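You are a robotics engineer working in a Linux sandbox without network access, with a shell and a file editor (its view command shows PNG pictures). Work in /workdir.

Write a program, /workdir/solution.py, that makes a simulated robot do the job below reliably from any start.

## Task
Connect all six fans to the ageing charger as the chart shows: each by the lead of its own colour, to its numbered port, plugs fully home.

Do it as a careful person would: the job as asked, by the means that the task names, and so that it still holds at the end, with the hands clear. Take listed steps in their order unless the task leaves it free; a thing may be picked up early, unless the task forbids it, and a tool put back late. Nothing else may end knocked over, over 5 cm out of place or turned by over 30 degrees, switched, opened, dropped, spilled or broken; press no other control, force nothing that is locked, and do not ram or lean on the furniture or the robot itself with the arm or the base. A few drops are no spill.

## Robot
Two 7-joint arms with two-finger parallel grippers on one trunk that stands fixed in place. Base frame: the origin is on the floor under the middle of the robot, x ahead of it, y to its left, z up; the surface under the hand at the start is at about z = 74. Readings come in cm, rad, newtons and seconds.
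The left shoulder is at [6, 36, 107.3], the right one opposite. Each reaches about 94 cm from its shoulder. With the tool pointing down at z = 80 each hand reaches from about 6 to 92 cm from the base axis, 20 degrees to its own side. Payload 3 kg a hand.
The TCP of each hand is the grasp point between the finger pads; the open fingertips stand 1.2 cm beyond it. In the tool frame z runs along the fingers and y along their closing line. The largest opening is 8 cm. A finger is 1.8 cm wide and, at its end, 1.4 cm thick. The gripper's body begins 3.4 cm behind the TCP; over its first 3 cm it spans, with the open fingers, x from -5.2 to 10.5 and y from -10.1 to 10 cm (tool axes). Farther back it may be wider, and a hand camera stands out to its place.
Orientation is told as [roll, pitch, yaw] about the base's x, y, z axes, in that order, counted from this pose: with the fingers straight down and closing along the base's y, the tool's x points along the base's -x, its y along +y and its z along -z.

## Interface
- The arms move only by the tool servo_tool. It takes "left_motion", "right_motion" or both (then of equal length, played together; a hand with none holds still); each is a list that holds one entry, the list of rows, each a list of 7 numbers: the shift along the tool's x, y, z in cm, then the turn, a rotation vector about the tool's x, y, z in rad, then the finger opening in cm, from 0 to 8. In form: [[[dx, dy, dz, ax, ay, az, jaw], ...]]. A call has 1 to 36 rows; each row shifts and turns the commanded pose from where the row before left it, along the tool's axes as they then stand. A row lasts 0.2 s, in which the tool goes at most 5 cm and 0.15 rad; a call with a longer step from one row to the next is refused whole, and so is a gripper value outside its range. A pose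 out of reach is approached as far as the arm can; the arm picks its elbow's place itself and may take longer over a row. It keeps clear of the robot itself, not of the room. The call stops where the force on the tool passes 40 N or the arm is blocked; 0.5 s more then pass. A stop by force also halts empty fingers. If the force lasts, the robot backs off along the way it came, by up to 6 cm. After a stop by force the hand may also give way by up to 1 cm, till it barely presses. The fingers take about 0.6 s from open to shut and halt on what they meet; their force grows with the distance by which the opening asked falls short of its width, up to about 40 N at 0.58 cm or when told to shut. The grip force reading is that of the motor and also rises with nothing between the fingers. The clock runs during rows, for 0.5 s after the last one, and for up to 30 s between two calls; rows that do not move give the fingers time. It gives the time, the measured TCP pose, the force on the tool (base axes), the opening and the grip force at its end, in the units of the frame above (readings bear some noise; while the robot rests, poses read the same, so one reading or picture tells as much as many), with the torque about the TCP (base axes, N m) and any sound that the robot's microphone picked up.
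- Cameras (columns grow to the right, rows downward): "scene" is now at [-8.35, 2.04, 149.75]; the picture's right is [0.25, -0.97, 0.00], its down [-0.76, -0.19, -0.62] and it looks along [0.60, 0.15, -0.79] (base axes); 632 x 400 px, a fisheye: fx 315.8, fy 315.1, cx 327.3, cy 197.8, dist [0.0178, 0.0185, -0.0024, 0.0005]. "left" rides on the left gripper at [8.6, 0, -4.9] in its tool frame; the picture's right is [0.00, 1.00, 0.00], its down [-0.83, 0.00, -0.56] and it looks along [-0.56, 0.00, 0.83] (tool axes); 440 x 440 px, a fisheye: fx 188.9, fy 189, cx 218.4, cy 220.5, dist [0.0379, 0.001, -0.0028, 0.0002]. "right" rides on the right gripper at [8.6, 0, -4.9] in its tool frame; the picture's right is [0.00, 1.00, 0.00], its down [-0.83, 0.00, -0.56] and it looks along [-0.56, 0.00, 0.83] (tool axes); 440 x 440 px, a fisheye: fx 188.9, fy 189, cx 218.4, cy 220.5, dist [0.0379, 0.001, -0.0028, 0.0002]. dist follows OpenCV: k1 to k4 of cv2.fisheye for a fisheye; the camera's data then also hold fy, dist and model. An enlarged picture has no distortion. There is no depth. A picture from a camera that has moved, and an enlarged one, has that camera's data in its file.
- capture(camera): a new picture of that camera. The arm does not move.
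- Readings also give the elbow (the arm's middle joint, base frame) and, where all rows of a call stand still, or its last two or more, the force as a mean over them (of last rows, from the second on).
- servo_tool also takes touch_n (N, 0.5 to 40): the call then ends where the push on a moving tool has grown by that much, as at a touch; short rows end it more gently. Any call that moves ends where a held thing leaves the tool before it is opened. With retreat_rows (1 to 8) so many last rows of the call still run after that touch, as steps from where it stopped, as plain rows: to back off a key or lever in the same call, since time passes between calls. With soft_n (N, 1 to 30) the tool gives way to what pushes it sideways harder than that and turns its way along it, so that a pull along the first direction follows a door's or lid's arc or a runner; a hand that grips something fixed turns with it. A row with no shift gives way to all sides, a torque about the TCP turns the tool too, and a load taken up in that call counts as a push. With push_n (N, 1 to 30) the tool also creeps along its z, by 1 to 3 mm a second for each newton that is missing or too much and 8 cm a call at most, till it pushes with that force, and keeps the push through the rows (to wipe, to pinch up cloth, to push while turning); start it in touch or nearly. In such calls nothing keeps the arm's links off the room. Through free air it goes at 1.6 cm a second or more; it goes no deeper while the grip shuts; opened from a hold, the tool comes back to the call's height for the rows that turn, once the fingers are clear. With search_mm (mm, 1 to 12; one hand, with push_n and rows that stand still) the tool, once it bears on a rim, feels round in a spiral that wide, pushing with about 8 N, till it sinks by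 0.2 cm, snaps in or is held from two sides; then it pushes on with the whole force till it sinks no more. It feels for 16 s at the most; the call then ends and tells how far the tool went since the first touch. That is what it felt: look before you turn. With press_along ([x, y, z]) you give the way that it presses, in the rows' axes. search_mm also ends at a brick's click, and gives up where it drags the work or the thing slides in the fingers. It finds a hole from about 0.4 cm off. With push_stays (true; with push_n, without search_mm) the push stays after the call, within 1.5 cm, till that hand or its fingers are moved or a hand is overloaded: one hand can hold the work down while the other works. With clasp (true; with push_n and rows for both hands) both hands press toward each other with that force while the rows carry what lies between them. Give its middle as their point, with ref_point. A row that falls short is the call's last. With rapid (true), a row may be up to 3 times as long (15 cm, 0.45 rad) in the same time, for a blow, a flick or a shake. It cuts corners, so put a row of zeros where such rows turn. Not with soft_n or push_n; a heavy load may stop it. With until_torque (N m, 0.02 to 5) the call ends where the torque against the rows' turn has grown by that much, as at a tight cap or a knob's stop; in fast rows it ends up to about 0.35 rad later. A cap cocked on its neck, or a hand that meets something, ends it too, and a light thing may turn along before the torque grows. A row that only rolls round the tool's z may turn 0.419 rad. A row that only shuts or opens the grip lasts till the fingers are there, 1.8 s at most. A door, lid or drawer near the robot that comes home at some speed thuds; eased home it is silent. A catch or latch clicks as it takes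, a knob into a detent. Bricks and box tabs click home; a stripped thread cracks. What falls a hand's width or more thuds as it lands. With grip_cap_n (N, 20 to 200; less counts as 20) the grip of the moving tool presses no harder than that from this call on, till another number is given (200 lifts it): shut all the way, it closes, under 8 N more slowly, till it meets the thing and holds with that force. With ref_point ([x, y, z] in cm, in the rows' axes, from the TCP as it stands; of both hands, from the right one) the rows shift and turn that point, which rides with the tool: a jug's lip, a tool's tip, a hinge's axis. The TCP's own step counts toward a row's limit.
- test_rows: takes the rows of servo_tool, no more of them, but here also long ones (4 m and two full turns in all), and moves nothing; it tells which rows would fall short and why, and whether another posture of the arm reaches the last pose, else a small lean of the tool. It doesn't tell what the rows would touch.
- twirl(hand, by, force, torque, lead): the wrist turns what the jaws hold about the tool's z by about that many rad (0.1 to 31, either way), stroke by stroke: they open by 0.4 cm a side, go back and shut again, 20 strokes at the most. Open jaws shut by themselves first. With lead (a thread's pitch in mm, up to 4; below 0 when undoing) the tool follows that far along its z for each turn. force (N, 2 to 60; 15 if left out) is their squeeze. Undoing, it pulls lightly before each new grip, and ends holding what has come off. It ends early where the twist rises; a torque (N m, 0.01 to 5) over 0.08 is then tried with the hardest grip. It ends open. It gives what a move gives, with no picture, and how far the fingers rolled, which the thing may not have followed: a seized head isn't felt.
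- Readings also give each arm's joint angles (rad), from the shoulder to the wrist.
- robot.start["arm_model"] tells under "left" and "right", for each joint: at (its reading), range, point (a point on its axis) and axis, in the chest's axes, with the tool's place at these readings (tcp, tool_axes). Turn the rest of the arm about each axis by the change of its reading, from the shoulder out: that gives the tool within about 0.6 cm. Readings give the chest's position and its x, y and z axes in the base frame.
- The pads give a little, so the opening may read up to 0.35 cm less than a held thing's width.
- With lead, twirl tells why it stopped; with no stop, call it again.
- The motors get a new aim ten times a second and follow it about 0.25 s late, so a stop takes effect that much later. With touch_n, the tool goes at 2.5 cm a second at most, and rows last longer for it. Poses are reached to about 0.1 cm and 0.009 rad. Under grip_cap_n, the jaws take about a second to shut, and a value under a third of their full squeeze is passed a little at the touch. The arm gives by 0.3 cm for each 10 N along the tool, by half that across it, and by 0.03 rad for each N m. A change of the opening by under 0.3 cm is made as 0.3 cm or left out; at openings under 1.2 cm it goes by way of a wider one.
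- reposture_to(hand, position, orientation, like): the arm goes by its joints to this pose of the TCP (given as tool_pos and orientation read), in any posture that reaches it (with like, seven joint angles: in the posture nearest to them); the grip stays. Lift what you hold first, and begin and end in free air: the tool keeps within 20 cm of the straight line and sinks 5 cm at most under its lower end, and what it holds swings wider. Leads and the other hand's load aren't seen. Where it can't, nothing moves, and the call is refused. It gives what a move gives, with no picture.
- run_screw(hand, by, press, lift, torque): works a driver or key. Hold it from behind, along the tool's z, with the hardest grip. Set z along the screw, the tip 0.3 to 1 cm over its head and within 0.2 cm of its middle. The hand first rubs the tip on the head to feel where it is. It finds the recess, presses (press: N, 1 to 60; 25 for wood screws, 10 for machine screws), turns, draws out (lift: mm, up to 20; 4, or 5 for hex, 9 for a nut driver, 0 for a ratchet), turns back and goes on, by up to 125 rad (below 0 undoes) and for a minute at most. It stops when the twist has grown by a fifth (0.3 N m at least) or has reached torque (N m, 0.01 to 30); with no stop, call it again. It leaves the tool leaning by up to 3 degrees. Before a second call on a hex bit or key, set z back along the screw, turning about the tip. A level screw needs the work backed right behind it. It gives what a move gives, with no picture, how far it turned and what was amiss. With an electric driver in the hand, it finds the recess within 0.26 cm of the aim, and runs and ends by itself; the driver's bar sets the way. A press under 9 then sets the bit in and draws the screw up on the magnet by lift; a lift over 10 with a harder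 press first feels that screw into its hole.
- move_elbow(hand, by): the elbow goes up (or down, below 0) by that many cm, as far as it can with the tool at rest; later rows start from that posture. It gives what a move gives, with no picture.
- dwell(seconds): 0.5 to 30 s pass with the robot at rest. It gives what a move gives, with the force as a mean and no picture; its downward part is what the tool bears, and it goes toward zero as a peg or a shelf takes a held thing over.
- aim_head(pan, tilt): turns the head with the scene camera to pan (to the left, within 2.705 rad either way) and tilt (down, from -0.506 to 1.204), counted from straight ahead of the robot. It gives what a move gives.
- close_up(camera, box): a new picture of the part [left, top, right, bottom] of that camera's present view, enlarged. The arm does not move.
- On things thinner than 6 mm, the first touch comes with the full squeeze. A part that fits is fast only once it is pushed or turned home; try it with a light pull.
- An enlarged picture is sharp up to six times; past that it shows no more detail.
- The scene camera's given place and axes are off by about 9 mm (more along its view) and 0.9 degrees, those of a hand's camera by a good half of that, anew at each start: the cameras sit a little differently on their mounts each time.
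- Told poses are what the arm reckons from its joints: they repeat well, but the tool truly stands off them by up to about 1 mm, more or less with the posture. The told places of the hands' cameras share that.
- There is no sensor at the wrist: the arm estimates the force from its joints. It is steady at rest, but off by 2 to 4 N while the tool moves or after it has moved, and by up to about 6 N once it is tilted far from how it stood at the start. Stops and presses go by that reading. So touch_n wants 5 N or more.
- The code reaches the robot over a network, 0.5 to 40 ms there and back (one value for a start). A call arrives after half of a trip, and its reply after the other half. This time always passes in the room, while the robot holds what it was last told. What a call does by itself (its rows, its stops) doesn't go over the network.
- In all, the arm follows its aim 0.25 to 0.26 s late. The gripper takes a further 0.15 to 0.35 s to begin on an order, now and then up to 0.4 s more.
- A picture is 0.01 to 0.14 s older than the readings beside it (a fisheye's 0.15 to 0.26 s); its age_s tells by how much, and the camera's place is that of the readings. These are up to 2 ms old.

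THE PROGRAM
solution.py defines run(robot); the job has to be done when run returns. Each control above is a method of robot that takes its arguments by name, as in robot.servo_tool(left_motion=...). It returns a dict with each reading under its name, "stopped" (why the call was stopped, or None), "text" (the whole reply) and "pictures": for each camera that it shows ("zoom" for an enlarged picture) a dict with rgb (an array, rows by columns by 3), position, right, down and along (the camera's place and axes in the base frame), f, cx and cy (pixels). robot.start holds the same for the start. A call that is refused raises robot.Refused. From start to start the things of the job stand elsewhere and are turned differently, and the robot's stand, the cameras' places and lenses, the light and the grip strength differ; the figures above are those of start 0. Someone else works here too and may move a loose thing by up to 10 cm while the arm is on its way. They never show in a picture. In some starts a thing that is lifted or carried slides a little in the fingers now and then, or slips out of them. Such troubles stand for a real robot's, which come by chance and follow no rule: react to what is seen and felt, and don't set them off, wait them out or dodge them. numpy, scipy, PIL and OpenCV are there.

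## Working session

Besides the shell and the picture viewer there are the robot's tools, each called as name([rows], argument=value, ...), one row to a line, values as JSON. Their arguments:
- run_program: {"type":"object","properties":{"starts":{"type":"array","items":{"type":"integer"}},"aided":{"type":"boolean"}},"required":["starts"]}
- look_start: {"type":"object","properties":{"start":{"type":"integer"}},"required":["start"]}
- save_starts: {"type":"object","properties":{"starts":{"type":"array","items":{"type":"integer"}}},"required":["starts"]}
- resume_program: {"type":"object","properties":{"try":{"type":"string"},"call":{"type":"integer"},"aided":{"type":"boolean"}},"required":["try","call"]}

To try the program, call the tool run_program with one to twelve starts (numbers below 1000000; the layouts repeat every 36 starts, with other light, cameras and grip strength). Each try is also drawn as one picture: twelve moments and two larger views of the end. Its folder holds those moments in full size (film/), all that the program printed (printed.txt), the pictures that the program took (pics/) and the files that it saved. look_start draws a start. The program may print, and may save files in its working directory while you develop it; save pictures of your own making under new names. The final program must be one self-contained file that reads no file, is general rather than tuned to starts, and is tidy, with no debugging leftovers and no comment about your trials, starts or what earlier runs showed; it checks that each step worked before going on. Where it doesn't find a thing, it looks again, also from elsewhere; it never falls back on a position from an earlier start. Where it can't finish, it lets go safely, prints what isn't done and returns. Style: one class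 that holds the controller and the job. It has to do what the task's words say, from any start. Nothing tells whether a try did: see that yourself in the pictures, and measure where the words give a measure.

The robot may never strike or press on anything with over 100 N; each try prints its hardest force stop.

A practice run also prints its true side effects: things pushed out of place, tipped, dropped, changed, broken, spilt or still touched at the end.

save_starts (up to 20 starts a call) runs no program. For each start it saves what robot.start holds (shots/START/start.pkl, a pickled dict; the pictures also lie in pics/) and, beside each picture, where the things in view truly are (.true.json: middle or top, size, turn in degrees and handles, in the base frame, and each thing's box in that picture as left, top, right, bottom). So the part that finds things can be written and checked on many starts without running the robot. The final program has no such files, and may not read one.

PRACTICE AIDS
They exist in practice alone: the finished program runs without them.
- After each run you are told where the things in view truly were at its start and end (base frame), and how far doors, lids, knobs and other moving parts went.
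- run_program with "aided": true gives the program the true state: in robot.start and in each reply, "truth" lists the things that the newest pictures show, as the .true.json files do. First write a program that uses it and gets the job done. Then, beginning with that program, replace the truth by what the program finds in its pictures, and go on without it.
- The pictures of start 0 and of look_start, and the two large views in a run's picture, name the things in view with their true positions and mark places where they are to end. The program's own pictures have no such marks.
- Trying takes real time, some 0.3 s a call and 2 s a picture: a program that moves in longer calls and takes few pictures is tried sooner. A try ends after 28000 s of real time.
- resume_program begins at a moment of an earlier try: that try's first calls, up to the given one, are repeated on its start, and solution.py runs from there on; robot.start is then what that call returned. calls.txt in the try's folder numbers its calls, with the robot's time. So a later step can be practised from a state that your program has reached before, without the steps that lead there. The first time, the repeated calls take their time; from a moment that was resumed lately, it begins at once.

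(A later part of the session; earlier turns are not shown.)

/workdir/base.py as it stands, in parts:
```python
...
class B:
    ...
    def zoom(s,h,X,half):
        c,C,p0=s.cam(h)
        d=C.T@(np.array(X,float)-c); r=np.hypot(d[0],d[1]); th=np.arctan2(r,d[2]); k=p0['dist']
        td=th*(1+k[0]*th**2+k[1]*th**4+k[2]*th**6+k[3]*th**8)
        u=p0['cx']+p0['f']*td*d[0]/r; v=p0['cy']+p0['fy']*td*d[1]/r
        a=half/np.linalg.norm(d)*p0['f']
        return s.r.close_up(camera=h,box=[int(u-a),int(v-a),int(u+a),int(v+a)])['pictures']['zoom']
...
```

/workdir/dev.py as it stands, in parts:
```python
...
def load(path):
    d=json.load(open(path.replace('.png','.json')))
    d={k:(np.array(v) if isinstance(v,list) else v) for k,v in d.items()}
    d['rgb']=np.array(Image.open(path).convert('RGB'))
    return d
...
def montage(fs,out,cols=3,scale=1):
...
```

```bash
cd /workdir && cat dev.py show.py && ls runs shots shots/0 shots/0/pics && cat shots/0/pics/*scene*.true.json | head -c 3000
```

```text
import numpy as np, json, cv2
from PIL import Image
def load(path):
    d=json.load(open(path.replace('.png','.json')))
    d={k:(np.array(v) if isinstance(v,list) else v) for k,v in d.items()}
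    d['rgb']=np.array(Image.open(path).convert('RGB'))
    return d
def ray(p,u,v):
    x=(u-p['cx'])/p['f']; y=(v-p['cy'])/p.get('fy',p['f'])
    if p.get('model')=='fisheye':
        rd=np.hypot(x,y); th=rd; k=p['dist']
        for _ in range(10): th=rd/(1+k[0]*th**2+k[1]*th**4+k[2]*th**6+k[3]*th**8)
        s=np.sin(th)/max(rd,1e-9); d=np.array([x*s,y*s,np.cos(th)])
    else: d=np.array([x,y,1.])
    d=d[0]*p['right']+d[1]*p['down']+d[2]*p['along']
    return d/np.linalg.norm(d)
def onz(p,u,v,z):
    d=ray(p,u,v); return p['position']+d*(z-p['position'][2])/d[2]
def onx(p,u,v,x):
    d=ray(p,u,v); return p['position']+d*(x-p['position'][0])/d[0]
def tri(obs):
    A=np.zeros((3,3)); b=np.zeros(3)
    for p,u,v in obs:
        d=ray(p,u,v); M=np.eye(3)-np.outer(d,d); A+=M; b+=M@p['position']
    return np.linalg.solve(A,b)
def montage(fs,out,cols=3,scale=1):
    ims=[Image.open(f).convert('RGB') if isinstance(f,str) else Image.fromarray(f) for f in fs]
    W=max(i.size[0] for i in ims);H=max(i.size[1] for i in ims)
    rows=(len(ims)+cols-1)//cols
    m=Image.new('RGB',(W*cols,H*rows))
    for i,im in enumerate(ims): m.paste(im,((i%cols)*W,(i//cols)*H))
    if scale!=1: m=m.resize((int(m.size[0]*scale),int(m.size[1]*scale)),Image.LANCZOS)
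    m.save(out)
import sys,glob
from dev import *
d=sys.argv[1] if sys.argv[1]!='last' else sorted(glob.glob('runs/*'))[-1]
pat=sys.argv[2]; cols=int(sys.argv[3]); sc=float(sys.argv[4])
fs=sorted(glob.glob(d+'/pics/*'+pat+'.png'))
if len(sys.argv)>5: fs=eval('fs['+sys.argv[5]+']')
print(d,[f.split('/')[-1][:-4] for f in fs])
montage(fs,'tmp/m.png',cols=cols,scale=sc)
runs:
002_start1
003_start0
004_start0
005_start0
006_start0
007_start0
008_start0
009_start0
010_start0
011_start0
012_start0

shots:
0
1
10
11
12
13
14
15
16
17
2
3
4
5
6
7
8
9

shots/0:
pics
start.pkl

shots/0/pics:
000_left.json
000_left.png
000_left.true.json
000_right.json
000_right.png
000_right.true.json
000_scene.json
000_scene.png
000_scene.true.json
{"time_s": 0.0, "things": [{"name": "blue charge lead", "centre": [46.4, 25.7, 74.2], "corners": [[58.2, 24.0, 74.4], [58.3, 28.0, 74.4], [35.7, 27.0, 74.2], [35.8, 24.1, 74.2]], "top_z": 74.4, "box": [281, 167, 313, 229]}, {"name": "blue wide plug", "centre": [60.2, 24.0, 74.4], "size": [1.6, 0.8, 4.3], "yaw": -89.0, "tilt": 90, "foot_top_z": [74.0, 74.8]}, {"name": "blue narrow plug", "centre": [60.1, 28.0, 74.4], "size": [1.2, 0.7, 3.8], "yaw": -89.0, "tilt": 90, "foot_top_z": [74.0, 74.7]}, {"name": "yellow charge lead", "centre": [46.9, 14.4, 74.2], "corners": [[58.9, 16.0, 74.4], [36.5, 16.3, 74.2], [36.5, 13.2, 74.2], [58.5, 12.0, 74.4]], "top_z": 74.4, "box": [319, 173, 350, 234]}, {"name": "yellow wide plug", "centre": [60.6, 11.9, 74.4], "size": [1.6, 0.8, 4.3], "yaw": -92.0, "tilt": 90, "foot_top_z": [74.0, 74.8]}, {"name": "yellow narrow plug", "centre": [60.7, 15.9, 74.4], "size": [1.2, 0.7, 3.8], "yaw": -92.0, "tilt": 90, "foot_top_z": [74.0, 74.7]}, {"name": "green charge lead", "centre": [44.9, -6.9, 74.3], "corners": [[56.6, -2.7, 74.4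], [53.2, 1.0, 74.4], [36.1, -12.1, 74.4], [37.6, -14.4, 74.2]], "top_z": 74.6, "box": [381, 189, 430, 253]}, {"name": "green wide plug", "centre": [58.5, -1.9, 74.4], "size": [1.6, 0.8, 4.3], "yaw": -66.0, "tilt": 90, "foot_top_z": [74.0, 74.9]}, {"name": "green narrow plug", "centre": [54.9, 1.6, 74.4], "size": [1.2, 0.7, 3.8], "yaw": -70.0, "tilt": 90, "foot_top_z": [74.0, 74.7]}, {"name": "purple charge lead", "centre": [45.9, -8.0, 74.3], "corners": [[57.6, -8.1, 74.4], [35.7, -5.2, 74.2], [35.6, -7.8, 74.2], [57.6, -11.1, 74.4]], "top_z": 74.6, "box": [393, 189, 422, 251]}, {"name": "purple wide plug", "centre": [59.6, -7.9, 74.4], "size": [1.6, 0.8, 4.3], "yaw": -85.0, "tilt": 90, "foot_top_z": [74.0, 74.8]}, {"name": "purple narrow plug", "centre": [59.4, -11.3, 74.4], "size": [1.2, 0.7, 3.8], "yaw": -97.0, "tilt": 90, "foot_top_z": [74.0, 74.7]}, {"name": "white charge lead", "centre": [49.9, -28.9, 74.2], "corners": [[61.3, -24.5, 74.4], [58.9, -21.2, 74.4], [40.4, -32.8, 74.4], [42.2, -35.7, 74.6]], "top_z": 74.6, "box": [451, 190, 500, 253]}, {"name": "white wide plug", "centre": [60.7, -20.1, 74.4], "size": [1.6, 0.8, 4.3], "yaw": -57.0, "tilt": 90, "foot_top_z": [74.0, 74.8], "box": [445, 183, 453, 194]}, {"name": "white narrow plug", "centre": [62.8, -23.5, 74.4], "size": [1.2, 0.7, 3.8], "yaw": -57.0, "tilt": 90, "foot_top_z": [74.0, 74.7]}, {"name": "pink charge lead", "centre": [42.7, -33.2, 74.4], "corners": [[54.4, -30.6, 74.4], [52.6, -26.5, 74.4], [32.9, -35.5, 74.2], [34.1, -38.6, 74.2]], "top_z": 74.7, "box": [466, 209, 511, 280]}]}
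```

View /workdir/start0/pics/000_scene.png

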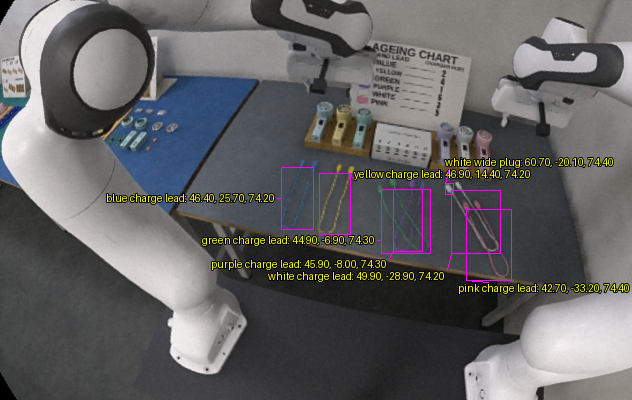

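```bash
cd /workdir && cat > tmp/lay.py <<'E'
import json,glob,numpy as np,cv2
from PIL import Image
cols={'blue':(60,120,255),'yellow':(230,200,0),'green':(0,170,80),'purple':(150,50,200),'white':(120,120,120),'pink':(255,120,170)}
ims=[]
for s in range(18):
    th={}
    for f in glob.glob(f'shots/{s}/pics/*.true.json'):
        for t in json.load(open(f))['things']: th[t['name']]=t
    im=np.full((260,440,3),255,np.uint8)
    P=lambda x,y:(int(220-y*4.6),int((80-x)*4.6))
    for n,t in th.items():
        c=cols.get(n.split()[0]); 
        if c is None: continue
        if 'lead' in n:
            cv2.polylines(im,[np.array([P(*p[:2]) for p in t['corners']])],True,c,1)
        else:
            a=np.radians(t['yaw']+90); d=np.array([np.cos(a),np.sin(a)])*t['size'][2]/2; m=np.array(t['centre'][:2])
            cv2.line(im,P(*(m-d)),P(*(m+d)),c,int(t['size'][0]*4.6)-1)
    cv2.putText(im,str(s),(5,20),0,0.7,(0,0,0),2); cv2.rectangle(im,(0,0),(439,259),(0,0,0),1)
    ims.append(im)
from dev import montage
montage(ims,'tmp/m.png',cols=4)
E
PYTHONPATH=$PYTHONPATH:. python3 tmp/lay.py
```

```text
(no output)
```

View /workdir/tmp/m.png

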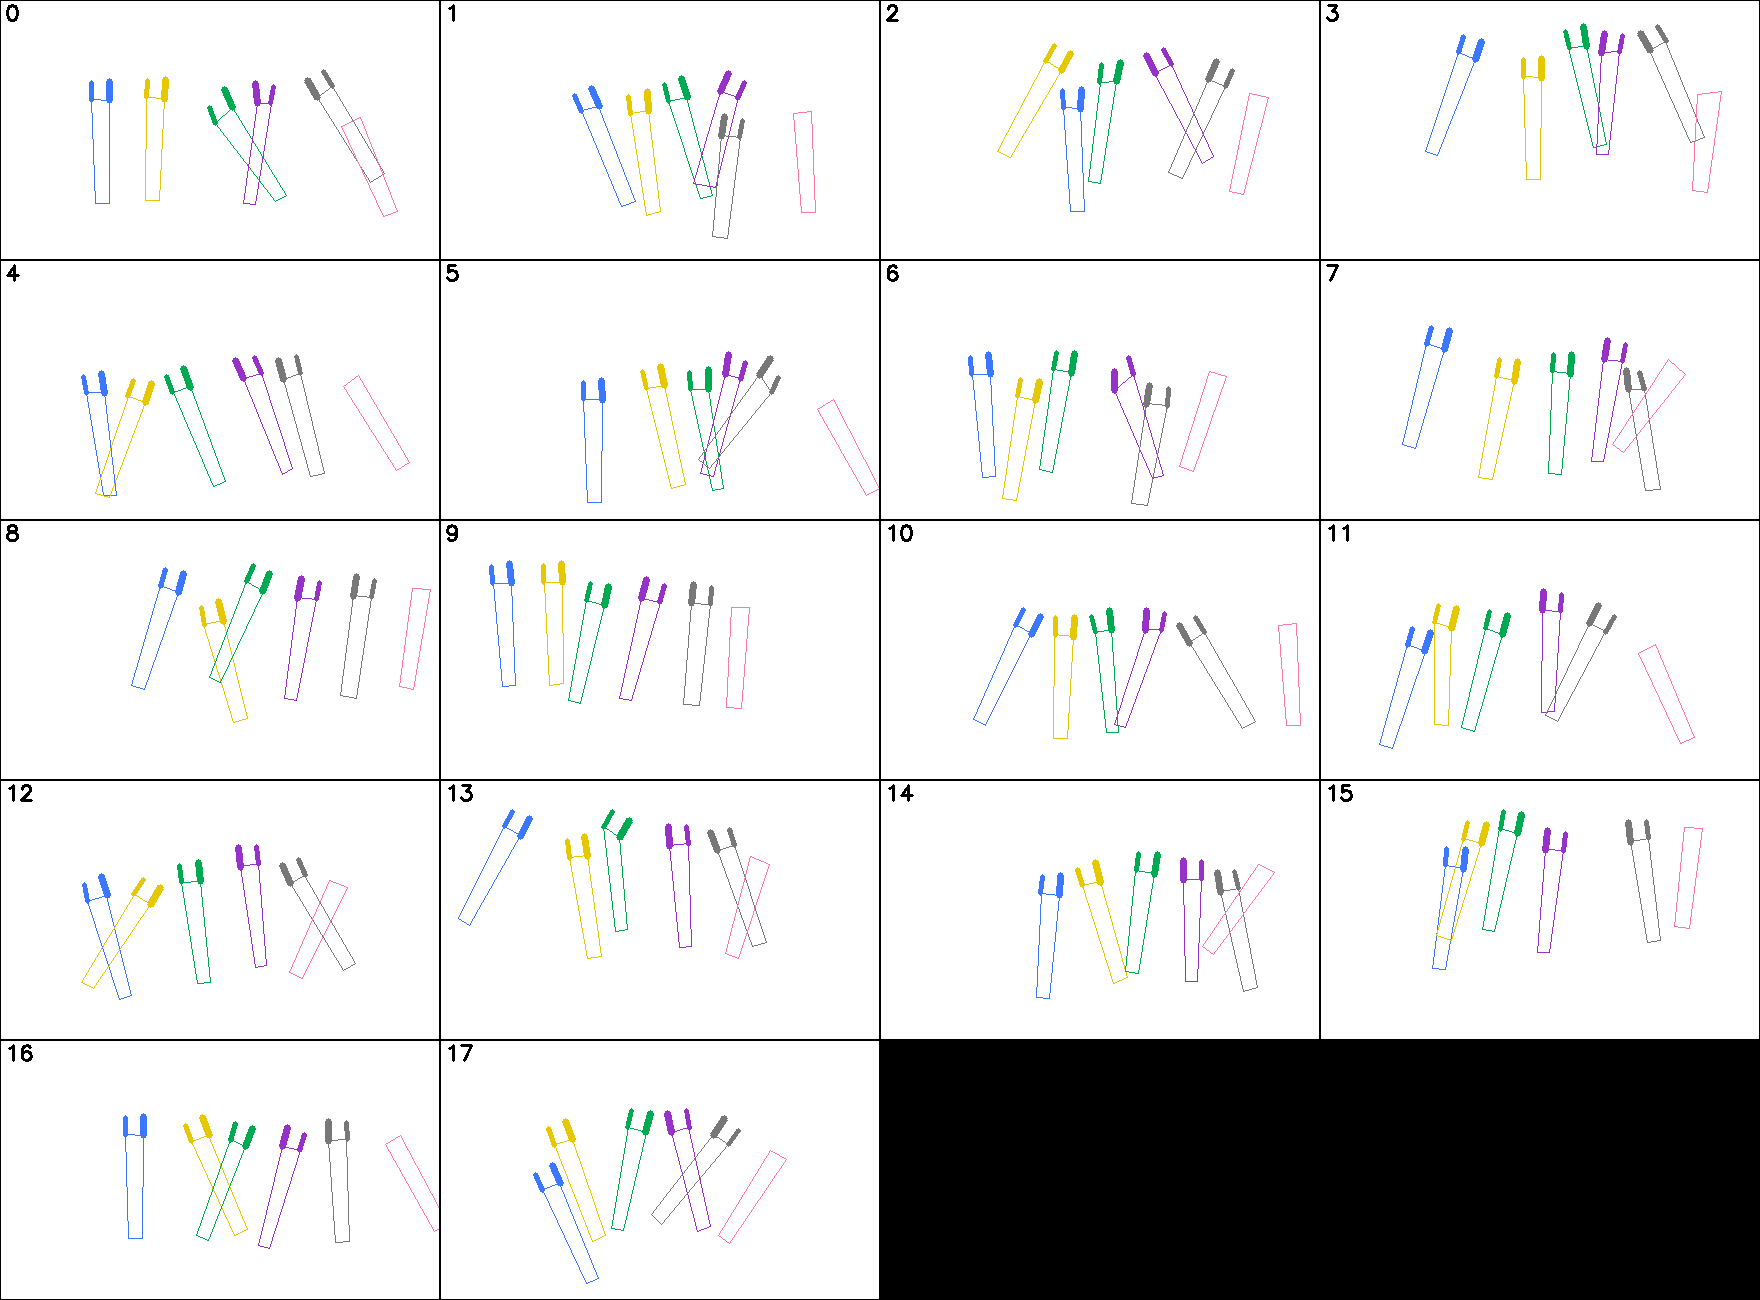

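```bash
cd /workdir && cat ba0.py base.py; ls runs/005_start0 runs/005_start0/pics; cat runs/005_start0/calls.txt | head -50; cat runs/005_start0/pics/*zoom.json | head -30
```

```text
import pickle, numpy as np, cv2
from base import *
from scipy.optimize import least_squares
from scipy import ndimage as ndi
log=pickle.load(open('runs/005_start0/log.pkl','rb'))
def camof(p): return p['position'],np.array([p['right'],p['down'],p['along']]).T
def fix(p,x):
    c,C=camof(p); return c+C@x[:3],C@Rot.from_rotvec(x[3:6]).as_matrix()
def proj(p,x,X):
    c,C=fix(p,x); d=(X-c)@C
    return np.stack([p['cx']+p['f']*d[...,0]/d[...,2],p['cy']+p['f']*d[...,1]/d[...,2]],-1)
def blobs(p):
    g=p['rgb'].astype(float).max(2)
    bg=ndi.percentile_filter(g[::4,::4],80,15); bg=cv2.resize(bg,g.shape[::-1])
    m=g<0.45*bg
    lab,n=ndi.label(m); out=[]
    for i,sl in enumerate(ndi.find_objects(lab)):
        mm=lab==i+1
        a=mm.sum()
        if a<30: continue
        ys,xs=np.nonzero(mm); r=cv2.minAreaRect(np.c_[xs,ys].astype(np.float32))
        if a/((r[1][0]+1)*(r[1][1]+1))<.72: continue
        out.append((xs.mean(),ys.mean(),a))
    return np.array(out)
P=np.array([[69.2,4.2-3.07*i+.5,77.7] for i in range(6)]+[[69.2,y,78.2] for y in (11.9,19.1,26.3)])
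x=np.zeros(6)
B_=[blobs(p) for st,p in log]
for it,tol in enumerate([1.0,.4,.15]):
    obs=[]
    for k in [0,4,5,6,7,8,9,10,12,13]:
        p=log[k][1]; uv=proj(p,x,P)
        for j in range(9):
            if (k<8)!=(j<6): continue
            d=np.hypot(*(B_[k][:,:2]-uv[j]).T); 
            if j>=6:
                o=np.argsort(d)[:2]; i=o[np.argmin(B_[k][o,1])]
            else: i=d.argmin()
            if d[i]<tol*p['f']/15: obs.append((k,j,B_[k][i,:2]))
    def res(v):
        return np.concatenate([proj(log[k][1],v[:6],v[6:].reshape(-1,3)[j])-uv for k,j,uv in obs]+[v[:3]/5,(v[6:]-P.ravel())/10])
    s=least_squares(res,np.r_[x,P.ravel()],loss='soft_l1',f_scale=.5); x=s.x[:6];P=s.x[6:].reshape(-1,3)
print(x);print(P); print(np.diff(P[:,1]))
for (k,j,uv),r in zip(obs,s.fun[:2*len(obs)].reshape(-1,2)): print(k,j,uv,r)
np.save('tmp/x0.npy',x)
import numpy as np, cv2
from scipy.spatial.transform import Rotation as Rot
np.set_printoptions(precision=3,suppress=True,linewidth=200)
DOWN=np.diag([-1.,1.,-1.])
def ori(yaw=0,pitch=0,roll=0): return Rot.from_euler('xyz',[roll,pitch,yaw]).as_matrix()@DOWN
class B:
    def __init__(s,robot):
        s.r=robot; s.st=robot.start if 'left_tool_pos' in robot.start else robot.dwell(seconds=.5); s.jaw={h:s.st[h+'_grip_width'] for h in('left','right')}
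        s.cmd={h:s.pose(h) for h in s.jaw}
    def pose(s,h):
        ro,pi,ya=s.st[h+'_orientation']
        return np.array(s.st[h+'_tool_pos']),ori(ya,pi,ro)
    def rows(s,h,targets,jaw=None,step=4.,turn=.12):
        p,R=s.cmd[h]; rows=[]
        if jaw is None: jaw=s.jaw[h]
        for q,Q in targets:
            q=np.array(q,float); Q=R if Q is None else Q
            w=Rot.from_matrix(R.T@Q).as_rotvec()
            n=max(1,int(np.ceil(max(np.linalg.norm(q-p)/step,np.linalg.norm(w)/turn))))
            d=(q-p)/n; dR=Rot.from_rotvec(w/n).as_matrix()
            for i in range(n):
                rows.append([*map(float,R.T@d),*map(float,w/n),float(jaw)]); R=R@dR
            p=q
        return rows
    def go(s,h,q,Q=None,jaw=None,step=4.,turn=.12,still=0,**k):
        if jaw is not None: s.jaw[h]=jaw
        rows=s.rows(h,[(q,Q)],jaw,step,turn)+[[0]*6+[s.jaw[h]]]*still
        while rows:
            s.st=s.r.servo_tool(**{h+'_motion':[rows[:36]]},**k); rows=rows[36:]
            if s.st['stopped']: break
        s.cmd[h]=s.pose(h) if s.st['stopped'] or 'push_n' in k or 'soft_n' in k else (np.array(q,float),s.cmd[h][1] if Q is None else Q)
        s.show(h)
        return s.st
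    def grip(s,h,jaw,**k):
        s.jaw[h]=jaw
        s.st=s.r.servo_tool(**{h+'_motion':[[[0]*6+[jaw]]]},**k); s.show(h)
    def show(s,h):
        t=s.st
        print(t['t'],h,t[h+'_tool_pos'],t[h+'_orientation'],'F',t[h+'_ft_force'],'M',t[h+'_moment'],'w',t[h+'_grip_width'],t[h+'_grip_force'],(t['stopped'] or '')[:60],{k:v for k,v in t.items() if not k.startswith(('left','right','chest','head')) and k not in('t','stopped','text','truth','pictures')} or '')
    def cam(s,h):
        p0=dict(f=188.9,fy=189.,cx=218.4,cy=220.5,dist=[0.0379,0.001,-0.0028,0.0002])
        C=Rot.from_rotvec([-.467,-.4666,1.5186]).as_matrix(); c=np.array([8.63,0,-4.885])
        p,R=s.pose(h)
        return p+R@c,R@C,p0
    def zoom(s,h,X,half):
        c,C,p0=s.cam(h)
        d=C.T@(np.array(X,float)-c); r=np.hypot(d[0],d[1]); th=np.arctan2(r,d[2]); k=p0['dist']
        td=th*(1+k[0]*th**2+k[1]*th**4+k[2]*th**6+k[3]*th**8)
        u=p0['cx']+p0['f']*td*d[0]/r; v=p0['cy']+p0['fy']*td*d[1]/r
        a=half/np.linalg.norm(d)*p0['f']
        return s.r.close_up(camera=h,box=[int(u-a),int(v-a),int(u+a),int(v+a)])['pictures']['zoom']
    def truth(s,name):
        t=s.r.capture(camera='scene')['truth']
        t=t['things'] if isinstance(t,dict) else t
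        for o in t:
            if name in o['name']: print('   T',o['name'],o['centre'],o.get('yaw'),o.get('tilt'),o.get('foot_top_z'))
        return {o['name']:o for o in t}
    def held(s,h,half=2.2):
        p,R=s.pose(h)
        return s.zoom(h,p+R@np.array([-.5,0,.9]),half)
runs/005_start0:
calls.txt
film
film.png
log.pkl
pics
printed.txt
solution.py

runs/005_start0/pics:
000_left.json
000_left.png
000_right.json
000_right.png
000_scene.json
000_scene.png
003_zoom.json
003_zoom.png
007_zoom.json
007_zoom.png
009_zoom.json
009_zoom.png
011_zoom.json
011_zoom.png
014_zoom.json
014_zoom.png
016_zoom.json
016_zoom.png
019_zoom.json
019_zoom.png
021_zoom.json
021_zoom.png
023_zoom.json
023_zoom.png
026_zoom.json
026_zoom.png
028_zoom.json
028_zoom.png
030_zoom.json
030_zoom.png
032_zoom.json
032_zoom.png
035_zoom.json
035_zoom.png
037_zoom.json
037_zoom.png
039_zoom.json
039_zoom.png
042_zoom.json
042_zoom.png
044_left.json
044_left.png
1 1.3 s servo_tool
2 4.2 s servo_tool
3 4.2 s close_up
4 5.7 s dwell
5 7.2 s servo_tool
6 7.2 s close_up
7 8.8 s servo_tool
8 8.8 s close_up
9 10.5 s servo_tool
10 10.5 s close_up
11 12.6 s servo_tool
12 12.6 s close_up
13 15.5 s servo_tool
14 15.5 s close_up
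15 17.8 s servo_tool
16 17.9 s close_up
17 19.6 s servo_tool
18 19.6 s close_up
19 21.5 s servo_tool
20 21.5 s close_up
21 23.0 s servo_tool
22 23.0 s close_up
23 24.5 s servo_tool
24 24.5 s close_up
25 26.0 s servo_tool
26 26.0 s close_up
27 27.7 s servo_tool
28 27.7 s close_up
29 30.1 s servo_tool
30 30.1 s close_up
31 31.8 s servo_tool
32 31.8 s close_up
33 33.5 s servo_tool
34 33.5 s close_up
35 36.6 s servo_tool
36 36.6 s close_up
37 37.9 s servo_tool
38 37.9 s capture
{"position": [53.33, -3.07, 88.93], "right": [-0.0012, 1.0, -0.0002], "down": [0.8274, 0.0011, 0.5617], "along": [0.5617, 0.0005, -0.8274], "f": 291.2, "cx": 215.3, "cy": 55.5, "age_s": 0.19}{"position": [53.4, -3.02, 84.84], "right": [-0.0012, 1.0, -0.0006], "down": [0.8273, 0.0014, 0.5618], "along": [0.5618, 0.0002, -0.8273], "f": 102.6, "cx": 219.8, "cy": 219.8, "age_s": 0.207}{"position": [56.37, 1.0, 84.89], "right": [-0.0011, 1.0, -0.0003], "down": [0.8277, 0.001, 0.5613], "along": [0.5613, 0.0003, -0.8277], "f": 165.3, "cx": 354.5, "cy": 85.2, "age_s": 0.187}{"position": [56.37, -7.08, 84.92], "right": [-0.0015, 1.0, -0.0003], "down": [0.8273, 0.0013, 0.5618], "along": [0.5618, 0.0005, -0.8273], "f": 168.2, "cx": 79.1, "cy": 79.1, "age_s": 0.188}{"position": [53.41, 4.08, 88.82], "right": [0.4774, 0.8787, 0.0019], "down": [0.7259, -0.3955, 0.5628], "along": [0.4953, -0.2673, -0.8266], "f": 357.8, "cx": 179.6, "cy": 13.1, "age_s": 0.213}{"position": [53.4, -10.09, 88.91], "right": [-0.4809, 0.8768, 0.0016], "down": [0.7281, 0.3983, 0.558], "along": [0.4886, 0.2695, -0.8298], "f": 360.3, "cx": 258.1, "cy": 11.3, "age_s": 0.207}{"position": [52.11, -3.0, 85.21], "right": [0.0018, 1.0, -0.0031], "down": [0.5468, 0.0016, 0.8373], "along": [0.8373, -0.0032, -0.5468], "f": 369.3, "cx": 216.6, "cy": 136.6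, "age_s": 0.199}{"position": [52.39, -4.47, 87.75], "right": [-0.0901, 0.9559, 0.2797], "down": [0.6269, -0.1637, 0.7617], "along": [0.7738, 0.244, -0.5845], "f": 388.1, "cx": 300.8, "cy": 147.0, "age_s": 0.213}{"position": [55.39, 11.38, 86.01], "right": [-0.0015, 1.0, 0.0006], "down": [0.8302, 0.0008, 0.5575], "along": [0.5575, 0.0014, -0.8302], "f": 911.9, "cx": 219.2, "cy": -274.8, "age_s": 0.194}{"position": [55.31, 18.52, 85.81], "right": [-0.0, 1.0, 0.0052], "down": [0.8251, -0.0029, 0.5648], "along": [0.5649, 0.0044, -0.8251], "f": 895.9, "cx": 216.3, "cy": -270.0, "age_s": 0.207}{"position": [55.34, 25.82, 85.9], "right": [-0.0072, 1.0, -0.004], "down": [0.8288, 0.0082, 0.5595], "along": [0.5595, 0.0008, -0.8288], "f": 906.9, "cx": 224.9, "cy": -278.7, "age_s": 0.198}{"position": [53.36, 18.53, 85.93], "right": [0.0008, 1.0, 0.0019], "down": [0.8303, -0.0018, 0.5574], "along": [0.5574, 0.0011, -0.8303], "f": 102.6, "cx": 219.8, "cy": 219.8, "age_s": 0.188}{"position": [55.81, 13.45, 84.87], "right": [-0.299, 0.9542, -0.0062], "down": [0.7879, 0.2506, 0.5626], "along": [0.5383, 0.1633, -0.8267], "f": 828.9, "cx": 156.2, "cy": -318.3, "age_s": 0.212}{"position": [55.8, 23.46, 88.93], "right": [0.294, 0.9558, 0.0056], "down": [0.7915, -0.2468, 0.5591], "along": [0.5358, -0.1599, -0.8292], "f": 1148.1, "cx": 276.8, "cy": -205.4, "age_s": 0.194}{"position": [57.3, 13.99, 87.86], "right": [0.0004, 1.0, -0.0024], "down": [0.8282, 0.001, 0.5603], "along": [0.5603, -0.0022, -0.8282], "f": 732.1, "cx": 224.0, "cy": 515.4, "age_s": 0.208}{"position": [60.31, 13.99, 96.9], "right": [0.0009, 1.0, -0.001], "down": [0.8229, -0.0002, 0.5681], "along": [0.5681, -0.0014, -0.8229], "f": 969.0, "cx": 225.6, "cy": 900.3, "age_s": 0.189}{"position": [56.82, 19.94, 86.92], "right": [0.9295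, 0.369, -0.0063], "down": [0.3096, -0.7705, 0.5572], "along": [0.2007, -0.5198, -0.8303], "f": 852.3, "cx": 133.0, "cy": 294.0, "age_s": 0.183}
```

```bash
cd /workdir && python3 show.py runs/005_start0 zoom 4 0.7
```

```text
runs/005_start0 ['003_zoom', '007_zoom', '009_zoom', '011_zoom', '014_zoom', '016_zoom', '019_zoom', '021_zoom', '023_zoom', '026_zoom', '028_zoom', '030_zoom', '032_zoom', '035_zoom', '037_zoom', '039_zoom', '042_zoom']
```

View /workdir/tmp/m.png

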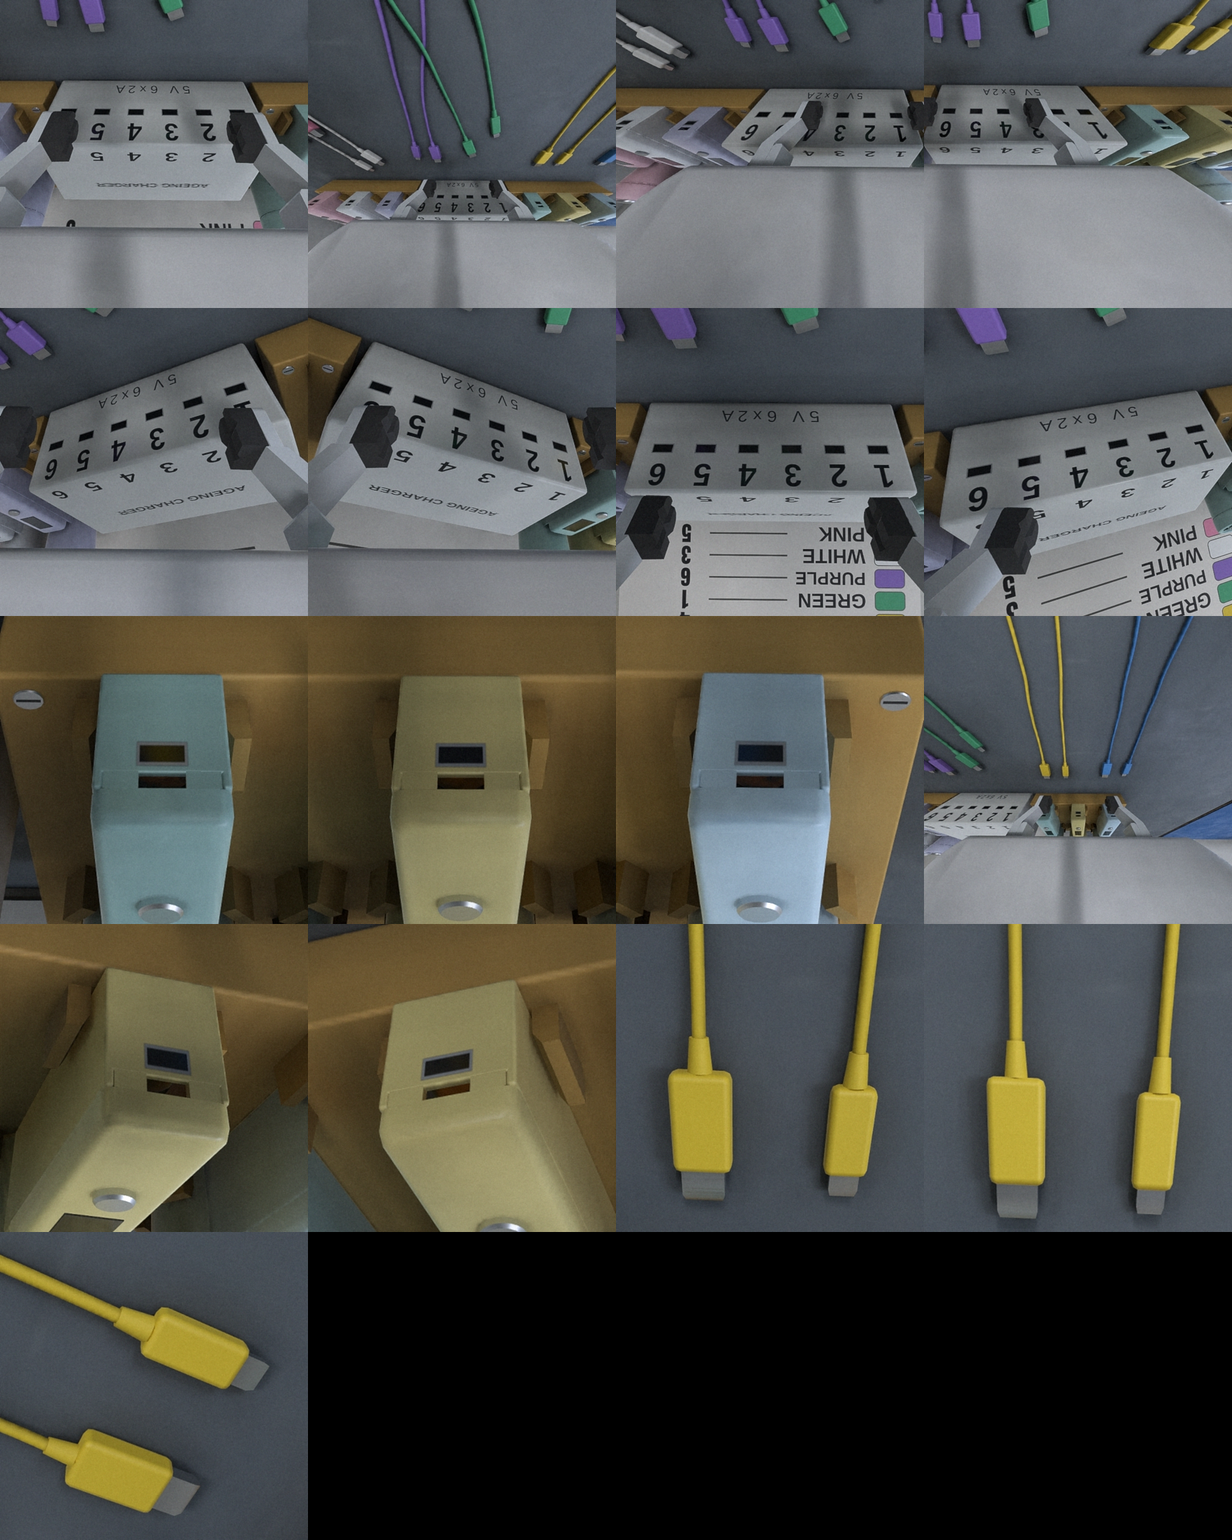

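```bash
cd /workdir && for r in 006 007 008 009 010 011 012; do ls runs/${r}_start0/pics/*zoom.png | wc -l; done; python3 - <<'E'
from dev import *
import glob
fs=sorted(glob.glob('runs/00[6-9]_start0/pics/*zoom.png')+glob.glob('runs/01*_start0/pics/*zoom.png'))
print(len(fs))
fs=fs[::max(1,len(fs)//20)][:20]
print(fs)
montage(fs,'tmp/m.png',cols=5,scale=0.7)
E
```

```text
5
5
10
13
5
3
3
44
['runs/006_start0/pics/005_zoom.png', 'runs/006_start0/pics/012_zoom.png', 'runs/006_start0/pics/018_zoom.png', 'runs/007_start0/pics/033_zoom.png', 'runs/007_start0/pics/039_zoom.png', 'runs/008_start0/pics/029_zoom.png', 'runs/008_start0/pics/044_zoom.png', 'runs/008_start0/pics/067_zoom.png', 'runs/008_start0/pics/081_zoom.png', 'runs/008_start0/pics/096_zoom.png', 'runs/009_start0/pics/081_zoom.png', 'runs/009_start0/pics/089_zoom.png', 'runs/009_start0/pics/096_zoom.png', 'runs/009_start0/pics/114_zoom.png', 'runs/009_start0/pics/122_zoom.png', 'runs/009_start0/pics/129_zoom.png', 'runs/009_start0/pics/144_zoom.png', 'runs/010_start0/pics/135_zoom.png', 'runs/010_start0/pics/195_zoom.png', 'runs/011_start0/pics/156_zoom.png']
```

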